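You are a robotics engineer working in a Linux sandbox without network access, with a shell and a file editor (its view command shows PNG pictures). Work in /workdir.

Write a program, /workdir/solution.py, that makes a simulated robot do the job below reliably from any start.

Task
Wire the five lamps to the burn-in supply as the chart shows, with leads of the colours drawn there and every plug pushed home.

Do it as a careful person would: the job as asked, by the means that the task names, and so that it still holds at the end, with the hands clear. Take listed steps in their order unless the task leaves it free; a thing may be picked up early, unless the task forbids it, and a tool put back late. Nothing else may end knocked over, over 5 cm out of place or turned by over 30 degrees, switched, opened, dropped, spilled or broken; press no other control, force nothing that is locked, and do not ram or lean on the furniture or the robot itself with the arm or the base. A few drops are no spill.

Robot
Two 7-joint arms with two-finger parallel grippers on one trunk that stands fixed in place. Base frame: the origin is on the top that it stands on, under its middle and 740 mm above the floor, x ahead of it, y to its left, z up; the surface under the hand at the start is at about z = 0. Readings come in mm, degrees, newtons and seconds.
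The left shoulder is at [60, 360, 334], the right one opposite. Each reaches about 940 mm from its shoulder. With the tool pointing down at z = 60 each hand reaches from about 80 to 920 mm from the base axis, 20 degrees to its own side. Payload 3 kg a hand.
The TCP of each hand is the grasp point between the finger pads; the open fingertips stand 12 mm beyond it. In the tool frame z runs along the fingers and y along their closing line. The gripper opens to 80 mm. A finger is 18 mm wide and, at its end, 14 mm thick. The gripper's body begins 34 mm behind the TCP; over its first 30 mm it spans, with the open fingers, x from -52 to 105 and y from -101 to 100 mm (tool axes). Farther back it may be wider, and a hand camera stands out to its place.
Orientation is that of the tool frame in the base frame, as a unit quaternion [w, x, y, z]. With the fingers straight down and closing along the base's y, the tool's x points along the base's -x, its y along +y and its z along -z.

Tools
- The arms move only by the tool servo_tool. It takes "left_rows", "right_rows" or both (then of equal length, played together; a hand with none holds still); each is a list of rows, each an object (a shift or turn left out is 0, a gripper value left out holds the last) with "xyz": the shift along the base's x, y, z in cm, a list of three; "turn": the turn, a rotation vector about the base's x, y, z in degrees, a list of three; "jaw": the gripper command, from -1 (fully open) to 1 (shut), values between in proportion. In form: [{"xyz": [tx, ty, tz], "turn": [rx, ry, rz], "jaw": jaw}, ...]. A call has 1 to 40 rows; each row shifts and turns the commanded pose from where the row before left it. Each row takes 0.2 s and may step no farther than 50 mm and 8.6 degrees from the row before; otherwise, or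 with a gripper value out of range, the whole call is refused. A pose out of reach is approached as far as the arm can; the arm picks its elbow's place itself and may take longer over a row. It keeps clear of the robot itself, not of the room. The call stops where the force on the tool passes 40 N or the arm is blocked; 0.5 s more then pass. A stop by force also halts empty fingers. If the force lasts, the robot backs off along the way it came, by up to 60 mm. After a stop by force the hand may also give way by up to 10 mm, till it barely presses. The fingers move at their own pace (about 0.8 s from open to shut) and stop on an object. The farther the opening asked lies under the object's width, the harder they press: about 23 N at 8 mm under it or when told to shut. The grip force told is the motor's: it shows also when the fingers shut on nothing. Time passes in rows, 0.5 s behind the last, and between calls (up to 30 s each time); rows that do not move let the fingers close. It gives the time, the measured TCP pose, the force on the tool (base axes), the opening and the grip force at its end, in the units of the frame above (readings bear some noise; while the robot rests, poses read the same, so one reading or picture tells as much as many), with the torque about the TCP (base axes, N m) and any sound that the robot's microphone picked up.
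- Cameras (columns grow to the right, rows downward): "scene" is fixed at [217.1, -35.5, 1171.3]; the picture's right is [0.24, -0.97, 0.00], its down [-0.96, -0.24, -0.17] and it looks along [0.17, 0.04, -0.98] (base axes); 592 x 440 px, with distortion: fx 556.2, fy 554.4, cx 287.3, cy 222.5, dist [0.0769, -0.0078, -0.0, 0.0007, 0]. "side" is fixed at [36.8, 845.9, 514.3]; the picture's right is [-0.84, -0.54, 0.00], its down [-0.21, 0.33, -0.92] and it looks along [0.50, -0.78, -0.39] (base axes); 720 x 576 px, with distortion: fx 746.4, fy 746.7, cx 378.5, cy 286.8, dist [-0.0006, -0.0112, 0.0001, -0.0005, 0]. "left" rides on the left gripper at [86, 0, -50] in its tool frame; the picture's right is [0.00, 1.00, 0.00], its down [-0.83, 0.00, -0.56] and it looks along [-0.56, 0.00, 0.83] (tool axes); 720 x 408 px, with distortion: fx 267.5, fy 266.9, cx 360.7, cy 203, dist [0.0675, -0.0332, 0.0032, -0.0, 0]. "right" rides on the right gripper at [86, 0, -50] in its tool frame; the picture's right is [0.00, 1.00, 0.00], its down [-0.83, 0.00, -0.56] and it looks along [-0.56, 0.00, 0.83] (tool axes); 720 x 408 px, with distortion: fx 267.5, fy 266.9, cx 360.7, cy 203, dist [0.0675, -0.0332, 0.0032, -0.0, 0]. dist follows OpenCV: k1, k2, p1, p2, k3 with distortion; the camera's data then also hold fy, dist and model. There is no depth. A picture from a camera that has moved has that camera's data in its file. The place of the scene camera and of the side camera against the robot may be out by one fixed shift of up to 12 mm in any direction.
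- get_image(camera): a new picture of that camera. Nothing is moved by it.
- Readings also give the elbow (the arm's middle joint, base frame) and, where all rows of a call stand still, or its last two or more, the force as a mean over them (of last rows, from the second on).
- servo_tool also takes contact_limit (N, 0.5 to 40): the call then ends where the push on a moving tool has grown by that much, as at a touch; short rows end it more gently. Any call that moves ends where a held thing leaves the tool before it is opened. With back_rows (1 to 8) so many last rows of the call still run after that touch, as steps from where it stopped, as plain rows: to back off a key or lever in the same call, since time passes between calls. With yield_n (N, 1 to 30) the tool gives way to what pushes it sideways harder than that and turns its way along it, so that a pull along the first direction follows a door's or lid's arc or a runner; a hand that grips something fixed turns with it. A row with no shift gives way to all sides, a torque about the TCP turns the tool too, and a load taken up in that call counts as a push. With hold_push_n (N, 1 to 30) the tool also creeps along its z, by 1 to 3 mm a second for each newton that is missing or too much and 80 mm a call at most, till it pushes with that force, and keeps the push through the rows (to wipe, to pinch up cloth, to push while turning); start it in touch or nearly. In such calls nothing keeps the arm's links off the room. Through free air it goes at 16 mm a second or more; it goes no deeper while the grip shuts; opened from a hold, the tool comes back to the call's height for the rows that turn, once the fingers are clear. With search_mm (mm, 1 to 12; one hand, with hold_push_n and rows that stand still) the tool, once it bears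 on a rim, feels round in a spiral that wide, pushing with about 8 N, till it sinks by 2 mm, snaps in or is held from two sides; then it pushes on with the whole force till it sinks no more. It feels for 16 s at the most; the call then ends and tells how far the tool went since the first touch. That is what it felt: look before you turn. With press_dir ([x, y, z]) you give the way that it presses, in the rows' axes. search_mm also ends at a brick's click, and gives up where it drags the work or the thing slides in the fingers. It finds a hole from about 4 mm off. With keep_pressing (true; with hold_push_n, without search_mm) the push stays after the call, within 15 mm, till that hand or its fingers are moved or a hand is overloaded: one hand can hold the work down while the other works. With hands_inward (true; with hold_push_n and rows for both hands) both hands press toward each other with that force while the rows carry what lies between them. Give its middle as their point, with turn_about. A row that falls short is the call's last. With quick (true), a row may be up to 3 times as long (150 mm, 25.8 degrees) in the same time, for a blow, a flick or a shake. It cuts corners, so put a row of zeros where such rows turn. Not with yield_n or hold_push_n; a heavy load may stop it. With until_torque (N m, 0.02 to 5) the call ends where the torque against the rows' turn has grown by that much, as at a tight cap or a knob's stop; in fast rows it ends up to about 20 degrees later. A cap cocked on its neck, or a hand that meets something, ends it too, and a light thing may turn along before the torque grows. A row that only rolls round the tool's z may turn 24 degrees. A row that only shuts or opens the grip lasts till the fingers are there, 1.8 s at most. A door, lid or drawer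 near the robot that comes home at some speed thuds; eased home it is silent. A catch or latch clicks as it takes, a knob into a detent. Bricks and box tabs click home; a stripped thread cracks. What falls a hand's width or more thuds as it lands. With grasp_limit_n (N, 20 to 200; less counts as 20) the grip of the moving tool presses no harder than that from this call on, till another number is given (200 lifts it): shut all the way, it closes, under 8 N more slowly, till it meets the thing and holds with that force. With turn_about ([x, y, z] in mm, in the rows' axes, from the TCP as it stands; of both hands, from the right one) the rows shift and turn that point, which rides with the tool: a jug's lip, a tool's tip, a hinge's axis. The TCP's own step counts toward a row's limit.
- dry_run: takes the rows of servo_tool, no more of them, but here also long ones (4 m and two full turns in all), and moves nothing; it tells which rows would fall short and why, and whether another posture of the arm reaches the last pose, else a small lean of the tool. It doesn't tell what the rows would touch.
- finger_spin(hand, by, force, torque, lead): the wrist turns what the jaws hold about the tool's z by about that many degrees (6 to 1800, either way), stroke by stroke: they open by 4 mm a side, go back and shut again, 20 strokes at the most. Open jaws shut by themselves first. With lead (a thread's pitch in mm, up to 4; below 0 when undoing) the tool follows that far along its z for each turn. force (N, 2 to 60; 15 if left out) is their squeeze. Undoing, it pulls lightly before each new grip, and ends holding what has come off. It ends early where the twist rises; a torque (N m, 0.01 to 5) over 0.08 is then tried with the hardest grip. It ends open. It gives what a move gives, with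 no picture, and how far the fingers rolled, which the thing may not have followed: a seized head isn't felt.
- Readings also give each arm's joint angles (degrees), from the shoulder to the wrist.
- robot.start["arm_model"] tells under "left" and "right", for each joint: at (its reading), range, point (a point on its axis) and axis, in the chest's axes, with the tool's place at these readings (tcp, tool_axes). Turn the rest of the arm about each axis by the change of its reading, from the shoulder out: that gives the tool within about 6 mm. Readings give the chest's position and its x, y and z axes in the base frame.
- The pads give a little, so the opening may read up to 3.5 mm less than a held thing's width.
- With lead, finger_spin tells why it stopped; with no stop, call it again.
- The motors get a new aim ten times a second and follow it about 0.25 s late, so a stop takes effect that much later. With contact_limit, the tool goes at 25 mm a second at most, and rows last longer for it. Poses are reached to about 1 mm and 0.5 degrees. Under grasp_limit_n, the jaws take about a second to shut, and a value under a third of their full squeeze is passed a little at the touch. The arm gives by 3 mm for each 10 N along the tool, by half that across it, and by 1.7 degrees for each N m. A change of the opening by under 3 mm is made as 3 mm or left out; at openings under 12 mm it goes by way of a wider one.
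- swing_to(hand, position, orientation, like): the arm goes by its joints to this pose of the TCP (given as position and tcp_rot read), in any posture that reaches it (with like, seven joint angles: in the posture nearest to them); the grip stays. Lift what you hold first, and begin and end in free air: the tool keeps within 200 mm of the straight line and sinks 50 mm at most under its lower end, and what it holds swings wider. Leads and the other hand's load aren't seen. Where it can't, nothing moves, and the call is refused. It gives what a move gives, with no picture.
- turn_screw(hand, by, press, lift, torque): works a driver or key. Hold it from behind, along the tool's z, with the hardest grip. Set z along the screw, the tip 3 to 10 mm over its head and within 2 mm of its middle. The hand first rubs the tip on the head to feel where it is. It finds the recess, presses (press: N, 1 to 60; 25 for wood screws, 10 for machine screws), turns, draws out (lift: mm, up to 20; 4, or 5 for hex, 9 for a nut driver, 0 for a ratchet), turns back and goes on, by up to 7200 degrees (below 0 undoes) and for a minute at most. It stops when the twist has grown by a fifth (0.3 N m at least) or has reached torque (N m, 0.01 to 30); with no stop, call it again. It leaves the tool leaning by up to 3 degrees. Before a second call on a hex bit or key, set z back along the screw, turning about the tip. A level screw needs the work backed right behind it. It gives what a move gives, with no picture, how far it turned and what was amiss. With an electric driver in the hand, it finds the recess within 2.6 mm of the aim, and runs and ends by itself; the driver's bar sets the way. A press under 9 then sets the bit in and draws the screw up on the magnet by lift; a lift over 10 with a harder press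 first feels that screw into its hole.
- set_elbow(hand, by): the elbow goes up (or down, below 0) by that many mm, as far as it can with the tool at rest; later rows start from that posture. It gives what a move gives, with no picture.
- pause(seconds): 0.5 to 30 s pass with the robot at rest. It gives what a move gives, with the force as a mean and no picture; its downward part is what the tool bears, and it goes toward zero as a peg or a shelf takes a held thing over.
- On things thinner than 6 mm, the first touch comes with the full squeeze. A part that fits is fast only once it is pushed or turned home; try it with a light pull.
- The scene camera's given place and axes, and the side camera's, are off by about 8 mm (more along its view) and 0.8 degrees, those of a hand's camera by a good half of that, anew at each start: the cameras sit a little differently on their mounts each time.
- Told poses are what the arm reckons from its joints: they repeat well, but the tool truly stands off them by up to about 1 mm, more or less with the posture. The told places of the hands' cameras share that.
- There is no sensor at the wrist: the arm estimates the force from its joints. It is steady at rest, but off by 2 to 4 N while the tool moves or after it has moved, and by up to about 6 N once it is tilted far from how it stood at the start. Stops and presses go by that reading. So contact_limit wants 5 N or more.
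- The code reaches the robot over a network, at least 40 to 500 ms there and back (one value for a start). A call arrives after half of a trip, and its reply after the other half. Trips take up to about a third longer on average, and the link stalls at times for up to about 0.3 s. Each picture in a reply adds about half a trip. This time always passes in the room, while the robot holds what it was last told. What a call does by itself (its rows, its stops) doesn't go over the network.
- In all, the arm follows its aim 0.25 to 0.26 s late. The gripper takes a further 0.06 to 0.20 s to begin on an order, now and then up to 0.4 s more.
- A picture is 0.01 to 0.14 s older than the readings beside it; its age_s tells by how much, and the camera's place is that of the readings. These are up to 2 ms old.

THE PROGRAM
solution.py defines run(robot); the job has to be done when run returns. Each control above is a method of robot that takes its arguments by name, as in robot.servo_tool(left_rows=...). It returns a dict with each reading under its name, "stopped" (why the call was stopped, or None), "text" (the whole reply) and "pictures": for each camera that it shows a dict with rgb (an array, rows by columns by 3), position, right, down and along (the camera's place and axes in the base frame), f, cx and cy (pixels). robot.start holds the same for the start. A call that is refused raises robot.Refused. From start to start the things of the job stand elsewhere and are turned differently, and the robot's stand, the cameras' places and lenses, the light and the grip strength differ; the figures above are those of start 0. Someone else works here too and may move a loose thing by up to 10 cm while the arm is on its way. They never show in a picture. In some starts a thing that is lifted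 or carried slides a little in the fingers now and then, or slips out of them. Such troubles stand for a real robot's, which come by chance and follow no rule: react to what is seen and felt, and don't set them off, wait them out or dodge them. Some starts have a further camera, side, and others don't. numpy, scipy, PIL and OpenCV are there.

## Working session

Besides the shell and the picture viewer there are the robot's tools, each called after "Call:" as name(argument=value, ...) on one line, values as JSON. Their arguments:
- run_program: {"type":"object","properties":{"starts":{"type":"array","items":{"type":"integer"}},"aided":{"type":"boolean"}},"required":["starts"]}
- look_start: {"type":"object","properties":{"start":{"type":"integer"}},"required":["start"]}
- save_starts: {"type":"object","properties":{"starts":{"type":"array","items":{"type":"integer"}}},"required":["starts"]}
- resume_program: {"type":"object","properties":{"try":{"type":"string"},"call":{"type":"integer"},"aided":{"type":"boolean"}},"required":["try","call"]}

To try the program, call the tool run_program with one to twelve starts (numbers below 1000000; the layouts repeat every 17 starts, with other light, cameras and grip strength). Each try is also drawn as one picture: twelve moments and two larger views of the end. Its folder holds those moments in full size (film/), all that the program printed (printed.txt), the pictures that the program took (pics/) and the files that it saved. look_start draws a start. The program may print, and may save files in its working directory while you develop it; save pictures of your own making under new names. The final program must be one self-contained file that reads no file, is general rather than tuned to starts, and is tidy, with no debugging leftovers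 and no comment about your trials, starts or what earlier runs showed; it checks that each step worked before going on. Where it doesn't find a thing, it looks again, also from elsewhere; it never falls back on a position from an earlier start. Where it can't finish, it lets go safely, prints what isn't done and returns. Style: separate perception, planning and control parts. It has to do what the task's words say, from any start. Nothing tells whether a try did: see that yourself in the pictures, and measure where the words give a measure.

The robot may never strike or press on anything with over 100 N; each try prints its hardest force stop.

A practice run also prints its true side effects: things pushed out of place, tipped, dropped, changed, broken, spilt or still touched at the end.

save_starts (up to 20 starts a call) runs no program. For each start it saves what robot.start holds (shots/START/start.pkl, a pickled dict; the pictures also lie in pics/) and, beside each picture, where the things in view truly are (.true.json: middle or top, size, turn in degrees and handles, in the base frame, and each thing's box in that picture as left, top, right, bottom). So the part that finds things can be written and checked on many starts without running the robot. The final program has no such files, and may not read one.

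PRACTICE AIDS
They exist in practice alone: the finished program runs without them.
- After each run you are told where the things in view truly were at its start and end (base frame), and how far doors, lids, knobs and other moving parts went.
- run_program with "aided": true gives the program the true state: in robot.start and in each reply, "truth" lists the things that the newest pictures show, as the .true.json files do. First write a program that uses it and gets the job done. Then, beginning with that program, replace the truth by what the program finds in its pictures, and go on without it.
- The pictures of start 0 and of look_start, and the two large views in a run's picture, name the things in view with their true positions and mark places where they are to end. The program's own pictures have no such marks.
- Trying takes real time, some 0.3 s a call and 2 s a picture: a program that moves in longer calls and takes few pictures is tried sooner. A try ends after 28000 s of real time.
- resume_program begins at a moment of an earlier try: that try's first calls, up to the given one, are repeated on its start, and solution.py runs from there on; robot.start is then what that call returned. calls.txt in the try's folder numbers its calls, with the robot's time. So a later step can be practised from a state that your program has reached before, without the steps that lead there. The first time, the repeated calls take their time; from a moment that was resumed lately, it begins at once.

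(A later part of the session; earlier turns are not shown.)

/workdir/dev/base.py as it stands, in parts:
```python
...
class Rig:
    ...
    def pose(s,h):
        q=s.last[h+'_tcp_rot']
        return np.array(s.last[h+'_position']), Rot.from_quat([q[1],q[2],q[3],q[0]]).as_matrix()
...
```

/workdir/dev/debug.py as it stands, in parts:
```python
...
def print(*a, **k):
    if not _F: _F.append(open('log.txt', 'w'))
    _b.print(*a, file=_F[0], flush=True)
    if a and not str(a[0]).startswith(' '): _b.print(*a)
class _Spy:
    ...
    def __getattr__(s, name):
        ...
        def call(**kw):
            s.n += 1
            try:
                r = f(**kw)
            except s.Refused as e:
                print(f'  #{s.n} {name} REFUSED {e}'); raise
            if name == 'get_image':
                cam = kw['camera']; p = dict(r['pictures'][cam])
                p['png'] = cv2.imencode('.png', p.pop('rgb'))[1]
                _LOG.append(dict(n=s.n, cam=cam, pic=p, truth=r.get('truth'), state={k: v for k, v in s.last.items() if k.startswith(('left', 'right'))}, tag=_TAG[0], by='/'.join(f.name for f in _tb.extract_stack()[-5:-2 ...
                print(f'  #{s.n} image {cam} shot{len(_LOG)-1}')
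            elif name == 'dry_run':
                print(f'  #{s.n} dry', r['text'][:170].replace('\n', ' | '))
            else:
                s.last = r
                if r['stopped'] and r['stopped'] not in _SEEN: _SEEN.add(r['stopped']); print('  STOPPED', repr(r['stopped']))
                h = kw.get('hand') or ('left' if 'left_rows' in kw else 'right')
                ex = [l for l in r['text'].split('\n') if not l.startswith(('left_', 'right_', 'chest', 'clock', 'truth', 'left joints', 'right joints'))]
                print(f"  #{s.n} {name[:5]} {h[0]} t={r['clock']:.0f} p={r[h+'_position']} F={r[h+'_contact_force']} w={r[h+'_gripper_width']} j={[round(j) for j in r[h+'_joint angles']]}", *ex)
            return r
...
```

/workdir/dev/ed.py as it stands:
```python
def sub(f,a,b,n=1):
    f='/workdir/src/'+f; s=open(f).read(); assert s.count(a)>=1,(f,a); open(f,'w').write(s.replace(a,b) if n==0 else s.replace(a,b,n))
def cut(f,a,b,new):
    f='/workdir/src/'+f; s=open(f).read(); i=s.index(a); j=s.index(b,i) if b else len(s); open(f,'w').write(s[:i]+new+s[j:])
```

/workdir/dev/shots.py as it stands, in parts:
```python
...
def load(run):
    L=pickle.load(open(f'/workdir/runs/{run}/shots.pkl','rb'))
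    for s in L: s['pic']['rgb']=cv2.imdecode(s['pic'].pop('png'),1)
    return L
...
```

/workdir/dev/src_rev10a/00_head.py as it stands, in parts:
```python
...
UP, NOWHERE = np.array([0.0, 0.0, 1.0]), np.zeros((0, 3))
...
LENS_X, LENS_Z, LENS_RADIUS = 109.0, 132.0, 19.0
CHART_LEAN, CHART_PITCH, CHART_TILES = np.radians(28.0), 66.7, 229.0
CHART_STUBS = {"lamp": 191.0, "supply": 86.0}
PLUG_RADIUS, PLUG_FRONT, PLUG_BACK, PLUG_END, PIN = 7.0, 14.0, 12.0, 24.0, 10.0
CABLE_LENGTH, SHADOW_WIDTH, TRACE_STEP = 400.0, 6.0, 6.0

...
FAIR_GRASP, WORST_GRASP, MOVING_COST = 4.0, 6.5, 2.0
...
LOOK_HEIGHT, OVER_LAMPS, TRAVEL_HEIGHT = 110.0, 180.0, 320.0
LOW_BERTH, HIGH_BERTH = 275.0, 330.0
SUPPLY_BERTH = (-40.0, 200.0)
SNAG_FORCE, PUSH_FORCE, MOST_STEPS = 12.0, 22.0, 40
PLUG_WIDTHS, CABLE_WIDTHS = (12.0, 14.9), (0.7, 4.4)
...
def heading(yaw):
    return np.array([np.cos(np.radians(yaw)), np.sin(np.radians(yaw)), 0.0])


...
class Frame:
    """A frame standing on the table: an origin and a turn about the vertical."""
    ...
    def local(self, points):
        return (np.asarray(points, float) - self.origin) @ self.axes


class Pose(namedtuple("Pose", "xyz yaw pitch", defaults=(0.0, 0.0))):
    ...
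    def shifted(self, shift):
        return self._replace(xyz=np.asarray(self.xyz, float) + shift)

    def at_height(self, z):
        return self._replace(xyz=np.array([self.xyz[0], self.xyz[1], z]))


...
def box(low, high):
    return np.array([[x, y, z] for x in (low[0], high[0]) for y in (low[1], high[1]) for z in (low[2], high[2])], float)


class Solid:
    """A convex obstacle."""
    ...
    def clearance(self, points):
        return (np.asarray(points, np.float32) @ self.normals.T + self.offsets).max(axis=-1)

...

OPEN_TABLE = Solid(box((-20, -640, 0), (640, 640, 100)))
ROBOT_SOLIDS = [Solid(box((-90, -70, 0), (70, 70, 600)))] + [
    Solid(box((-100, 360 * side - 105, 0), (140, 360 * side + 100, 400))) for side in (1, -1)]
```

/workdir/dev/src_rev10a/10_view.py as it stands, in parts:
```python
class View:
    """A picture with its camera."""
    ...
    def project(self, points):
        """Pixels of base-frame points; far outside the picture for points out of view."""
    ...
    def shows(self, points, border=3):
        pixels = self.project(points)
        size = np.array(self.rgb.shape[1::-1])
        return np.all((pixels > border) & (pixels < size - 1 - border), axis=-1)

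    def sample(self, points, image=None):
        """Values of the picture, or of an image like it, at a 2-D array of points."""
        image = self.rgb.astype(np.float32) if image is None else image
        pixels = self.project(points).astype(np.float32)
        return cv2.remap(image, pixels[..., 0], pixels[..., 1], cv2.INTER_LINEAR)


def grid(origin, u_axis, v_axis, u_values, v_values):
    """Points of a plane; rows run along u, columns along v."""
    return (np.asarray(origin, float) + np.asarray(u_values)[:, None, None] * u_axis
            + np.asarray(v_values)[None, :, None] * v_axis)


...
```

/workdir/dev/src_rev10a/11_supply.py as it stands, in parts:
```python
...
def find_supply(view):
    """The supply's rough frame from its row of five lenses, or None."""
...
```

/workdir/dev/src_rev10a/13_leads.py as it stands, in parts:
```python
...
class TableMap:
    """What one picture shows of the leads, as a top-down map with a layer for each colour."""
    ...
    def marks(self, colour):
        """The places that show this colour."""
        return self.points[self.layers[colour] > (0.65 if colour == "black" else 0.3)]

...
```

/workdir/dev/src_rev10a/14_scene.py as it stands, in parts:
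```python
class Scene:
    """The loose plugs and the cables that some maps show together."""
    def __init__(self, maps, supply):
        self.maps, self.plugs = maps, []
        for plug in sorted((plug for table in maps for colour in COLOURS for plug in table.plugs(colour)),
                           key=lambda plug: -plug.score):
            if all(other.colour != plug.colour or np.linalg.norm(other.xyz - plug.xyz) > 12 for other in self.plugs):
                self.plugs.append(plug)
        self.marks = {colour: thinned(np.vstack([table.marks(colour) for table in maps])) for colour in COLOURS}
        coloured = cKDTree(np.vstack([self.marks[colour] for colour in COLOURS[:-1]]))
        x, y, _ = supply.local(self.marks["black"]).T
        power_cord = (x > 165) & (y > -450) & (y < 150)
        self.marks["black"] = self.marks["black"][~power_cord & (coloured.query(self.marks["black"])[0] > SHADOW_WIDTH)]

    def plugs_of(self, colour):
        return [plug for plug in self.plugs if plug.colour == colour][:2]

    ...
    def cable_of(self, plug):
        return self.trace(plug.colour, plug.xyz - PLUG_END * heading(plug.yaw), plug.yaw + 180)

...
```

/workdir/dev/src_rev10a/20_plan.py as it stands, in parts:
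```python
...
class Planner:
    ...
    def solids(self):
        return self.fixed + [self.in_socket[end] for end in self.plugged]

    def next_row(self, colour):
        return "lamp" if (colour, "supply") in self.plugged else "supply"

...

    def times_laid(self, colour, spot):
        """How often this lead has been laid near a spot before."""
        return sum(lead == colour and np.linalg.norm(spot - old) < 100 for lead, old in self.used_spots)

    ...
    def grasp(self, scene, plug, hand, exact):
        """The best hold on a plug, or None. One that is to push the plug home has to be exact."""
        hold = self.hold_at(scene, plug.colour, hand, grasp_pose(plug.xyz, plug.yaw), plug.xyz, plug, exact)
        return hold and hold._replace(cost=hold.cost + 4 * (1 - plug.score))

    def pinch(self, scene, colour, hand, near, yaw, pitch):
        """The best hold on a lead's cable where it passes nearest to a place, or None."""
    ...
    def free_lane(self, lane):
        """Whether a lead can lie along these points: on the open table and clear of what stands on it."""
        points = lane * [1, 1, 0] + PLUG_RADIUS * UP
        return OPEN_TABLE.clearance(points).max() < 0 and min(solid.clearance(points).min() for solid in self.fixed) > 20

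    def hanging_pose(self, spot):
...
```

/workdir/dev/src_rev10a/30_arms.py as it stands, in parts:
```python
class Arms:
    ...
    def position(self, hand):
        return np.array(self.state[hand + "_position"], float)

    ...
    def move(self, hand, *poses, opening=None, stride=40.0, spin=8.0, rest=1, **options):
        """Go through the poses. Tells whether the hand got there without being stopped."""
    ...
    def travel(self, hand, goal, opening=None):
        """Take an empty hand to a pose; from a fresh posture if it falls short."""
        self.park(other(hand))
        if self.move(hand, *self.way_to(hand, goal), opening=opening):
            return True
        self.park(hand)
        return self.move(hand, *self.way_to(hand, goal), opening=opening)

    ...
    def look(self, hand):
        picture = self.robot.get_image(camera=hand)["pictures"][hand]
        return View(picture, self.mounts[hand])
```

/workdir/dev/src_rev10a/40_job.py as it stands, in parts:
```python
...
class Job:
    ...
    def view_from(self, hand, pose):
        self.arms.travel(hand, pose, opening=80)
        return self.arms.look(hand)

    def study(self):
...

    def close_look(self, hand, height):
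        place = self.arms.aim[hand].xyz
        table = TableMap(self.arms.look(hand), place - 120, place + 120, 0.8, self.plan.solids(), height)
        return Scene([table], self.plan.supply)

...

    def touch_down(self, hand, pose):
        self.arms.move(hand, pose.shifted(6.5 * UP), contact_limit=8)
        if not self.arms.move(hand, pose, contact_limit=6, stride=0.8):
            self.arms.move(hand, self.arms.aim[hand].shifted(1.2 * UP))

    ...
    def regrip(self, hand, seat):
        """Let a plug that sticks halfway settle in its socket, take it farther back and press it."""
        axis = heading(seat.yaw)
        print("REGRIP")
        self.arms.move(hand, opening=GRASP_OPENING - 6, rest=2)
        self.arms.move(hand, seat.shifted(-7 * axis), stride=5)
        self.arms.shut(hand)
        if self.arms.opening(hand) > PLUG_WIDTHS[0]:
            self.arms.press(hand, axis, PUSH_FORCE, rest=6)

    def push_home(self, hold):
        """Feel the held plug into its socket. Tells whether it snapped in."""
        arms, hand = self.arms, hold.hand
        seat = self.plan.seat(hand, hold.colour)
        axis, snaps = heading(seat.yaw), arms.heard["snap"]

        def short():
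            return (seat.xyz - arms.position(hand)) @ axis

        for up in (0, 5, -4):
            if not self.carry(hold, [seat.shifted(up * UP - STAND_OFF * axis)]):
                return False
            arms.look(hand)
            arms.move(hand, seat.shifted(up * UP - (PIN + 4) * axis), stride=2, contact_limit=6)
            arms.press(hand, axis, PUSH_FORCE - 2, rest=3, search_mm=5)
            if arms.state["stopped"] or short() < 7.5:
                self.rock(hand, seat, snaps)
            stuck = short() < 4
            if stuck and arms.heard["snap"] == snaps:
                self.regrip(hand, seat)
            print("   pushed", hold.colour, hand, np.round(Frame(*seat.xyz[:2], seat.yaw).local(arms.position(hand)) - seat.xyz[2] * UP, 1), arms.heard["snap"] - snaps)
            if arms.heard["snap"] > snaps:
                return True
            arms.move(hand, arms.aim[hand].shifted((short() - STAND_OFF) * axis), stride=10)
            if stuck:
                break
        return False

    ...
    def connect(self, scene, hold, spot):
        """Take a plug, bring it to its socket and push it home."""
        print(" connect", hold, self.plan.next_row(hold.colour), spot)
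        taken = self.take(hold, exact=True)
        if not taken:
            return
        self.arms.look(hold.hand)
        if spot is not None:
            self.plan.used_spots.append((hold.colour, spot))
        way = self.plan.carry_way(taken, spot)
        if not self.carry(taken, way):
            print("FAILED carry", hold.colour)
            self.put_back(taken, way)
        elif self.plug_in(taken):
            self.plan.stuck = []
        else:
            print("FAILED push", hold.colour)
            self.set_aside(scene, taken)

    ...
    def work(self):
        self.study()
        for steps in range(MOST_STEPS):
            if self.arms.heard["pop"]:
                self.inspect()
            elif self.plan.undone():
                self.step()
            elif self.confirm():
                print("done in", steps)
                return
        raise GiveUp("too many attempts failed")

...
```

```bash
cd /workdir/dev; cat replay.py; python3 - <<'E'
from replay import *
import glob,re
seen={}
for d in sorted(glob.glob('/workdir/runs/03[356]_start*')):
    k=int(d.split('start')[1])%17
    if k in seen: continue
    try:
        L=pickle.load(open(d+'/shots.pkl','rb'))
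    except Exception as e: continue
    names={}
    for s in L[:12]:
        for t in s['truth'] or []:
            if 'lead' not in t['name'] and 'plug' not in t['name']: names.setdefault(t['name'],(t['centre'],t.get('yaw')))
    seen[k]=names
for k in sorted(seen): print(k,{n:v for n,v in seen[k].items() if 'supply' in n or 'box' in n or 'lamp C' in n})
E
```

```text
from lib import *; from shots import *; import re
np.set_printoptions(precision=1, suppress=True, legacy="1.25")
def replay(run):
    """-> plan, mounts, L, scenes: list of (shots, plugged)"""
    L=load(run); log=open(f'/workdir/runs/{run}/log.txt').read().split('\n')
    v=View([s for s in L if 'study_chart' in s['by']][-1]['pic']); chart=find_chart(v); wiring=read_chart(v,chart)
    sup=find_supply(View([s for s in L if 'find_supply' in s['by']][-1]['pic'])); mounts={};sups={}
    for h in HANDS: mounts[h],sups[h]=calibrate([s['pic'] for s in L if 'calibrate' in s['by'] and s['cam']==h],sup)
    plan=Planner(sups,chart,wiring); sv=[];cur=[];pl=[]
    for l in log:
        m=re.search(r'shot(\d+)',l)
        if m and 'survey' in L[int(m[1])]['by']: cur.append(L[int(m[1])])
        if l.startswith(' scene'): sv.append((cur,list(pl))); cur=[]
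        if l.startswith('   pushed ') and l.endswith(('snap',' 1')):
            c=l.split()[1]; pl.append((c,'lamp' if (c,'supply') in pl else 'supply'))
    def scene(k):
        shots,plan.plugged=sv[k][0],list(sv[k][1]); maps=[]
        for s in shots:
            h=s['cam']; p=np.array(s['state'][h+'_position'])
            _,lo,hi=min(plan.lookouts(h,True,True),key=lambda t:np.linalg.norm(t[0].xyz-p))
            maps.append(TableMap(View(s['pic'],mounts[h]),lo,hi,1.5,plan.solids()))
        return Scene(maps,plan.supply)
    return plan,mounts,L,scene,len(sv)
def fmt(h): return f"{h.colour} {h.hand} {h.pose.xyz} yaw {h.pose.yaw:.0f} p {h.pose.pitch} op {h.opening} cost {h.cost:.1f} ahead {h.ahead:.0f}"
0 {}
1 {}
2 {}
3 {}
4 {}
5 {}
6 {}
7 {}
8 {}
9 {}
10 {}
11 {}
12 {}
13 {}
14 {}
15 {}
16 {}
```

```bash
cd /workdir/dev; cat > t51.py <<'E'
from replay import *
import glob,re
seen={}
for d in sorted(glob.glob('/workdir/runs/03[3456]_start*')):
    k=int(d.split('start')[1])%17
    if k in seen: continue
    run=d.split('/')[-1]
    try: L=load(run)
    except Exception: continue
    sup=find_supply(View([s for s in L if 'find_supply' in s['by']][-1]['pic']))
    # table edges from survey shots
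    res=[]
    for side in (1,-1):
        prof=[]
        for s in L:
            if 'survey' not in s['by']: continue
            v=View(s['pic']); ys=np.arange(500,1000,2.0)*side
            P=grid([0,0,0],heading(0),heading(90),np.arange(330,460,10.0),ys)
            ok=(v.shows(P)&(v.project(P)[...,1]<v.finger_row)).all(0)
            if ok.sum()<60: continue
            rgb=np.median(v.sample(P),0); g=rgb[:,0]-rgb[:,2]; d=(g[:-3]-g[3:])*ok[:-3]*ok[3:]
            if d.max()>12: prof.append(ys[d.argmax()+1])
        res.append(np.median(prof) if prof else None)
    seen[k]=(sup.origin[:2].round(),round(sup.yaw),res)
for k in sorted(seen): print(k,seen[k])
E
python3 t51.py
```

```text
0 (array([389., -48.]), 0, [None, None])
1 (array([379., -50.]), 0, [None, None])
2 (array([ 383., -100.]), 0, [None, None])
3 (array([383., -50.]), 0, [None, None])
4 (array([377., -48.]), 0, [708.0, -804.0])
5 (array([333., -52.]), 0, [None, None])
6 (array([381., -48.]), 0, [None, None])
7 (array([387., -54.]), 1, [None, None])
8 (array([381., -50.]), 0, [None, None])
9 (array([ 329., -138.]), 0, [599.0, -904.0])
10 (array([387., -42.]), 0, [None, None])
11 (array([337., -50.]), 0, [701.0, -797.0])
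12 (array([383., -48.]), 0, [None, None])
13 (array([383.,  -0.]), -1, [None, None])
14 (array([385.,   4.]), 0, [None, None])
15 (array([ 335., -146.]), 0, [603.0, -889.0])
16 (array([385.,  54.]), -1, [514.0, None])
```

```bash
cd /workdir; python3 - <<'E'
exec(open('/workdir/dev/ed.py').read())
# table
sub('00_head.py','OPEN_TABLE = Solid(box((-20, -640, 0), (640, 640, 100)))\n','WORK_AREA = Solid(box((-20, -640, 0), (640, 640, 100)))\n')
sub('00_head.py','SUPPLY_BERTH = (-40.0, 200.0)\n','SUPPLY_BERTH = (-40.0, 200.0)\n')
sub('00_head.py','CHART_LEAN, CHART_PITCH','TABLE_HALF_WIDTH, TABLE_BEHIND_SUPPLY = 740.0, 290.0\nCHART_LEAN, CHART_PITCH')
sub('14_scene.py','''        x, y, _ = supply.local(self.marks["black"]).T
        power_cord = (x > 165) & (y > -450) & (y < 150)
        self.marks["black"] = self.marks["black"][~power_cord & (coloured.query(self.marks["black"])[0] > SHADOW_WIDTH)]
''','''        x, y, _ = supply.local(self.marks["black"]).T
        power_cord = (x > 165) & (y > -450) & (y < 150)
        off_table = (x > TABLE_BEHIND_SUPPLY) | (np.abs(y) > TABLE_HALF_WIDTH)
        shadow = coloured.query(self.marks["black"])[0] <= SHADOW_WIDTH
        self.marks["black"] = self.marks["black"][~(power_cord | off_table | shadow)]
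''')
sub('20_plan.py','''        return OPEN_TABLE.clearance(points).max() < 0 and min(solid.clearance(points).min() for solid in self.fixed) > 20
''','''        on_table = np.abs(self.supply.local(points)[:, 1]).max() < TABLE_HALF_WIDTH - 60
        return (on_table and WORK_AREA.clearance(points).max() < 0
                and min(solid.clearance(points).min() for solid in self.fixed) > 20)
''')
sub('20_plan.py','''    def times_laid(''','''    def elusive(self, colour):
        """Whether most of the last holds that failed were on this lead."""
        return sum(hold.colour == colour for hold in self.failures[-3:]) >= 2

    def times_laid(''')
J='40_job.py'
cut(J,'    def close_look(','    def touch_down(','''    def close_look(self, hold, exact):
        """The hold as it shows from the hand's present place, or None."""
        hand, place = hold.hand, self.arms.aim[hold.hand].xyz
        table = TableMap(self.arms.look(hand), place - 120, place + 120, 0.8, self.plan.solids(),
                         PLUG_RADIUS if hold.plug else CABLE_RADIUS)
        scene = Scene([table], self.plan.supply)
        if not hold.plug:
            return self.plan.pinch(scene, hold.colour, hand, hold.place, hold.yaw, hold.pose.pitch)
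        plug = min(scene.plugs_of(hold.colour), key=lambda plug: np.linalg.norm(plug.xyz - hold.place), default=None)
        return plug and self.plan.grasp(scene, plug, hand, exact)

    def aim_at(self, hold, exact):
        """Hover over a hold and look at it again from close by. Gives the hold as it is seen now, or None.

        A lead that has eluded the hand more than once is pulled out of its tangle by a poor hold too.
        """
        arms, hand = self.arms, hold.hand
        bold = not exact and self.plan.elusive(hold.colour)
        if not arms.travel(hand, hold.pose.at_height(LOOK_HEIGHT), opening=80):
            return None
        for _ in range(3):
            hover, seen = arms.aim[hand], self.close_look(hold, exact)
            if not seen or abs(seen.pose.yaw - hover.yaw) > 60:
                return hold if bold else None
            if seen.cost > WORST_GRASP and not bold:
                return None
            hold = seen._replace(ahead=hold.ahead)
            if np.linalg.norm((hold.pose.xyz - hover.xyz)[:2]) < 30 and abs(hold.pose.yaw - hover.yaw) < 15:
                return hold
            if not arms.move(hand, hold.pose.at_height(LOOK_HEIGHT)):
                return None
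        return None

''')
sub('00_head.py','CABLE_LENGTH, SHADOW_WIDTH, TRACE_STEP = 400.0, 6.0, 6.0','CABLE_LENGTH, CABLE_RADIUS, SHADOW_WIDTH, TRACE_STEP = 400.0, 2.0, 6.0, 6.0')
sub('00_head.py','12.0, 22.0, 40','12.0, 22.0, 60')
sub(J,'''            stuck = short() < 4
            if stuck and arms.heard["snap"] == snaps:
                self.regrip(hand, seat)
''','''            stuck, slid = short() < 4, short() < -4.5
            if slid or stuck and arms.heard["snap"] == snaps:
                self.regrip(hand, seat)
''')
sub(J,'"""Let a plug that sticks halfway settle in its socket, take it farther back and press it."""','"""Take a plug that sticks halfway, or has slid back in the fingers, anew and farther back, and press it."""')
import re
s=open('/workdir/src/'+J).read()
s=re.sub(r'\n *print\((?!f"Not done).*','',s)
s=s.replace('            arms.look(hand)\n            arms.move(hand, seat.shifted(up','            arms.move(hand, seat.shifted(up').replace('        self.arms.look(hold.hand)\n        if spot','        if spot').replace('for steps in range(MOST_STEPS)','for _ in range(MOST_STEPS)')
open('/workdir/src/'+J,'w').write(s)
E
grep -n 'print\|arms.look' src/*.py
cat >> dev/debug.py <<'E'

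def _wrap(cls, name, before=None, after=None):
    f = getattr(cls, name)
    def g(self, *a, **k):
        if before: before(self, *a, **k)
        r = f(self, *a, **k)
        if after: after(self, r, *a, **k)
        return r
    setattr(cls, name, g)
_SN = [0, 0]
def _pushed(s, r, hold):
    seat = s.plan.seat(hold.hand, hold.colour)
    print("   pushed", hold.colour, hold.hand, np.round(Frame(*seat.xyz[:2], seat.yaw).local(s.arms.position(hold.hand)) - seat.xyz[2] * UP, 1), int(r))
    if not r: print("FAILED push", hold.colour)
def _scene(s, scene, wide=False):
    print(" scene", [(p.colour, *np.round(p.xyz[:2]).tolist(), round(p.yaw), round(p.score, 2), len(scene.cable_of(p))) for p in scene.plugs])
_wrap(Job, "close_look", after=lambda s, r, *a: print("  close", r))
_wrap(Job, "take", after=lambda s, r, hold, exact: r or print("MISSED", hold.colour))
_wrap(Job, "way_down", after=lambda s, r, *a: print(" landing", r and r[-1]))
_wrap(Job, "lay", after=lambda s, r, hold, way: r or print("FAILED lay", hold.colour))
_wrap(Job, "put_back", before=lambda s, hold, way: print("PUTBACK", hold.colour, s.arms.state["stopped"]))
_wrap(Job, "move_lead", before=lambda s, scene, hold: print(" tow", hold))
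_wrap(Job, "connect", before=lambda s, scene, hold, spot: print(" connect", hold, s.plan.next_row(hold.colour), spot))
_wrap(Job, "unplug", before=lambda s, scene, end: print("UNPLUG", end))
_wrap(Job, "reseat", before=lambda s, end: print(" reseat", end))
_wrap(Job, "regrip", before=lambda s, *a: print("REGRIP"))
_wrap(Job, "push_home", after=_pushed)
_wrap(Job, "survey", after=_scene)
_wrap(Job, "step", before=lambda s: _SN.__setitem__(0, _SN[0] + 1))
_wrap(Job, "inspect", before=lambda s: print("inspect", s.arms.heard["pop"]))
_wrap(Job, "confirm", after=lambda s, r: r and print("done in", _SN[0], "clock", round(s.arms.state["clock"])))
E
sed -i "s/by='\/'.join(f.name for f in _tb.extract_stack()\[-5:-2\])/by='\/'.join([f.name for f in _tb.extract_stack() if f.name != 'g'][-5:-2])/" dev/debug.py; grep -c "!= 'g'" dev/debug.py
dev/build.sh dev/debug.py; sed -n '/def set_aside/,/def connect/p' src/40_job.py; sed -n '/def connect/,/def unplug/p;/def step/,$p' src/40_job.py
```

```text
src/40_job.py:15:        return self.arms.look(hand)
src/40_job.py:53:                pictures.append(self.arms.look(hand).picture)
src/40_job.py:71:        table = TableMap(self.arms.look(hand), place - 120, place + 120, 0.8, self.plan.solids(),
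src/40_job.py:386:        print(f"Not done: {trouble}. Leads not known to be wired:", *(job.plan.undone() if job.plan else COLOURS))
1
    def set_aside(self, scene, hold):
        """Lay a plug that is held before its socket down on the table. Where it is caught, try to put it in instead."""
        start, way = self.arms.aim[hold.hand], self.way_down(scene, hold)
        if not self.lay(hold, way):
            self.plan.failures.append(hold)
            if not (self.carry(hold, retraced([start, *way], self.arms.position(hold.hand))) and self.plug_in(hold)):
                self.release(hold.hand)

    def move_lead(self, scene, hold):
        """Lay a lead out afresh, so that a plug of it can be grasped."""
        taken = self.take(hold, exact=False)
        if taken:
            way = self.way_down(scene, taken)
            if not self.lay(taken, way):
                self.put_back(taken, way)

    def rock(self, hand, seat, snaps):
        """Press a plug that jams in its socket's mouth, and tilt it up and down about that till it snaps in."""
        arms, axis = self.arms, heading(seat.yaw)
        mouth = seat.xyz + (PLUG_FRONT + GRASP_BEHIND) * axis - (GRASP_HEIGHT - PLUG_RADIUS) * UP
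        for pitch in (0, -7, -14, -21, 0, 7):
            if arms.heard["snap"] == snaps:
                start = arms.aim[hand]
                tilted = start._replace(pitch=pitch)
                arms.press(hand, axis, PUSH_FORCE, tilted._replace(xyz=mouth + tilted.axes @ start.axes.T @ (start.xyz - mouth)),
                           spin=1.5, rest=4)

    def regrip(self, hand, seat):
        """Take a plug that sticks halfway, or has slid back in the fingers, anew and farther back, and press it."""
        axis = heading(seat.yaw)
        self.arms.move(hand, opening=GRASP_OPENING - 6, rest=2)
        self.arms.move(hand, seat.shifted(-7 * axis), stride=5)
        self.arms.shut(hand)
        if self.arms.opening(hand) > PLUG_WIDTHS[0]:
            self.arms.press(hand, axis, PUSH_FORCE, rest=6)

    def push_home(self, hold):
        """Feel the held plug into its socket. Tells whether it snapped in."""
        arms, hand = self.arms, hold.hand
        seat = self.plan.seat(hand, hold.colour)
        axis, snaps = heading(seat.yaw), arms.heard["snap"]

        def short():
            return (seat.xyz - arms.position(hand)) @ axis

        for up in (0, 5, -4):
            if not self.carry(hold, [seat.shifted(up * UP - STAND_OFF * axis)]):
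                return False
            arms.move(hand, seat.shifted(up * UP - (PIN + 4) * axis), stride=2, contact_limit=6)
            arms.press(hand, axis, PUSH_FORCE - 2, rest=3, search_mm=5)
            if arms.state["stopped"] or short() < 7.5:
                self.rock(hand, seat, snaps)
            stuck, slid = short() < 4, short() < -4.5
            if slid or stuck and arms.heard["snap"] == snaps:
                self.regrip(hand, seat)
            if arms.heard["snap"] > snaps:
                return True
            arms.move(hand, arms.aim[hand].shifted((short() - STAND_OFF) * axis), stride=10)
            if stuck:
                break
        return False

    def plug_in(self, hold):
        """Push the held plug home and leave it there. Tells whether that worked."""
        if not self.push_home(hold):
            return False
        self.plan.plugged.append((hold.colour, self.plan.next_row(hold.colour)))
        self.let_go(hold.hand, back=15)
        return True

    def connect(self, scene, hold, spot):
    def connect(self, scene, hold, spot):
        """Take a plug, bring it to its socket and push it home."""
        taken = self.take(hold, exact=True)
        if not taken:
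            return
        if spot is not None:
            self.plan.used_spots.append((hold.colour, spot))
        way = self.plan.carry_way(taken, spot)
        if not self.carry(taken, way):
            self.put_back(taken, way)
        elif self.plug_in(taken):
            self.plan.stuck = []
        else:
            self.set_aside(scene, taken)

    def unplug(self, scene, end):
    def step(self):
        """Look at the table and do something for the leads that are due; else free them; else try any lead anew."""
        plan = self.plan
        for wide, worst in ((False, FAIR_GRASP), (True, WORST_GRASP)):
            scene = self.survey(wide)
            if self.attempt(scene, plan.wanted(any_lead=wide), worst):
                return
        end, plan.stuck = plan.to_unplug(scene), plan.wanted()
        if end:
            self.unplug(scene, end)
            return
        plan.stuck, plan.failures = [], plan.failures[-1:]
        if not self.attempt(scene, plan.undone(), WORST_GRASP):
            raise GiveUp("no way was found to take the remaining leads")

    def work(self):
        self.study()
        for _ in range(MOST_STEPS):
            if self.arms.heard["pop"]:
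                self.inspect()
            elif self.plan.undone():
                self.step()
            elif self.confirm():
                return
        raise GiveUp("too many attempts failed")

    def withdraw(self):
        for hand in (self.last_hand, other(self.last_hand)):
            if self.arms.opening(hand) < GRASP_OPENING - 8:
                self.release(hand)
            self.arms.park(hand)


def run(robot):
    job = Job(robot)
    try:
        job.work()
    except (GiveUp, robot.Refused) as trouble:
        print(f"Not done: {trouble}. Leads not known to be wired:", *(job.plan.undone() if job.plan else COLOURS))
    job.withdraw()
```

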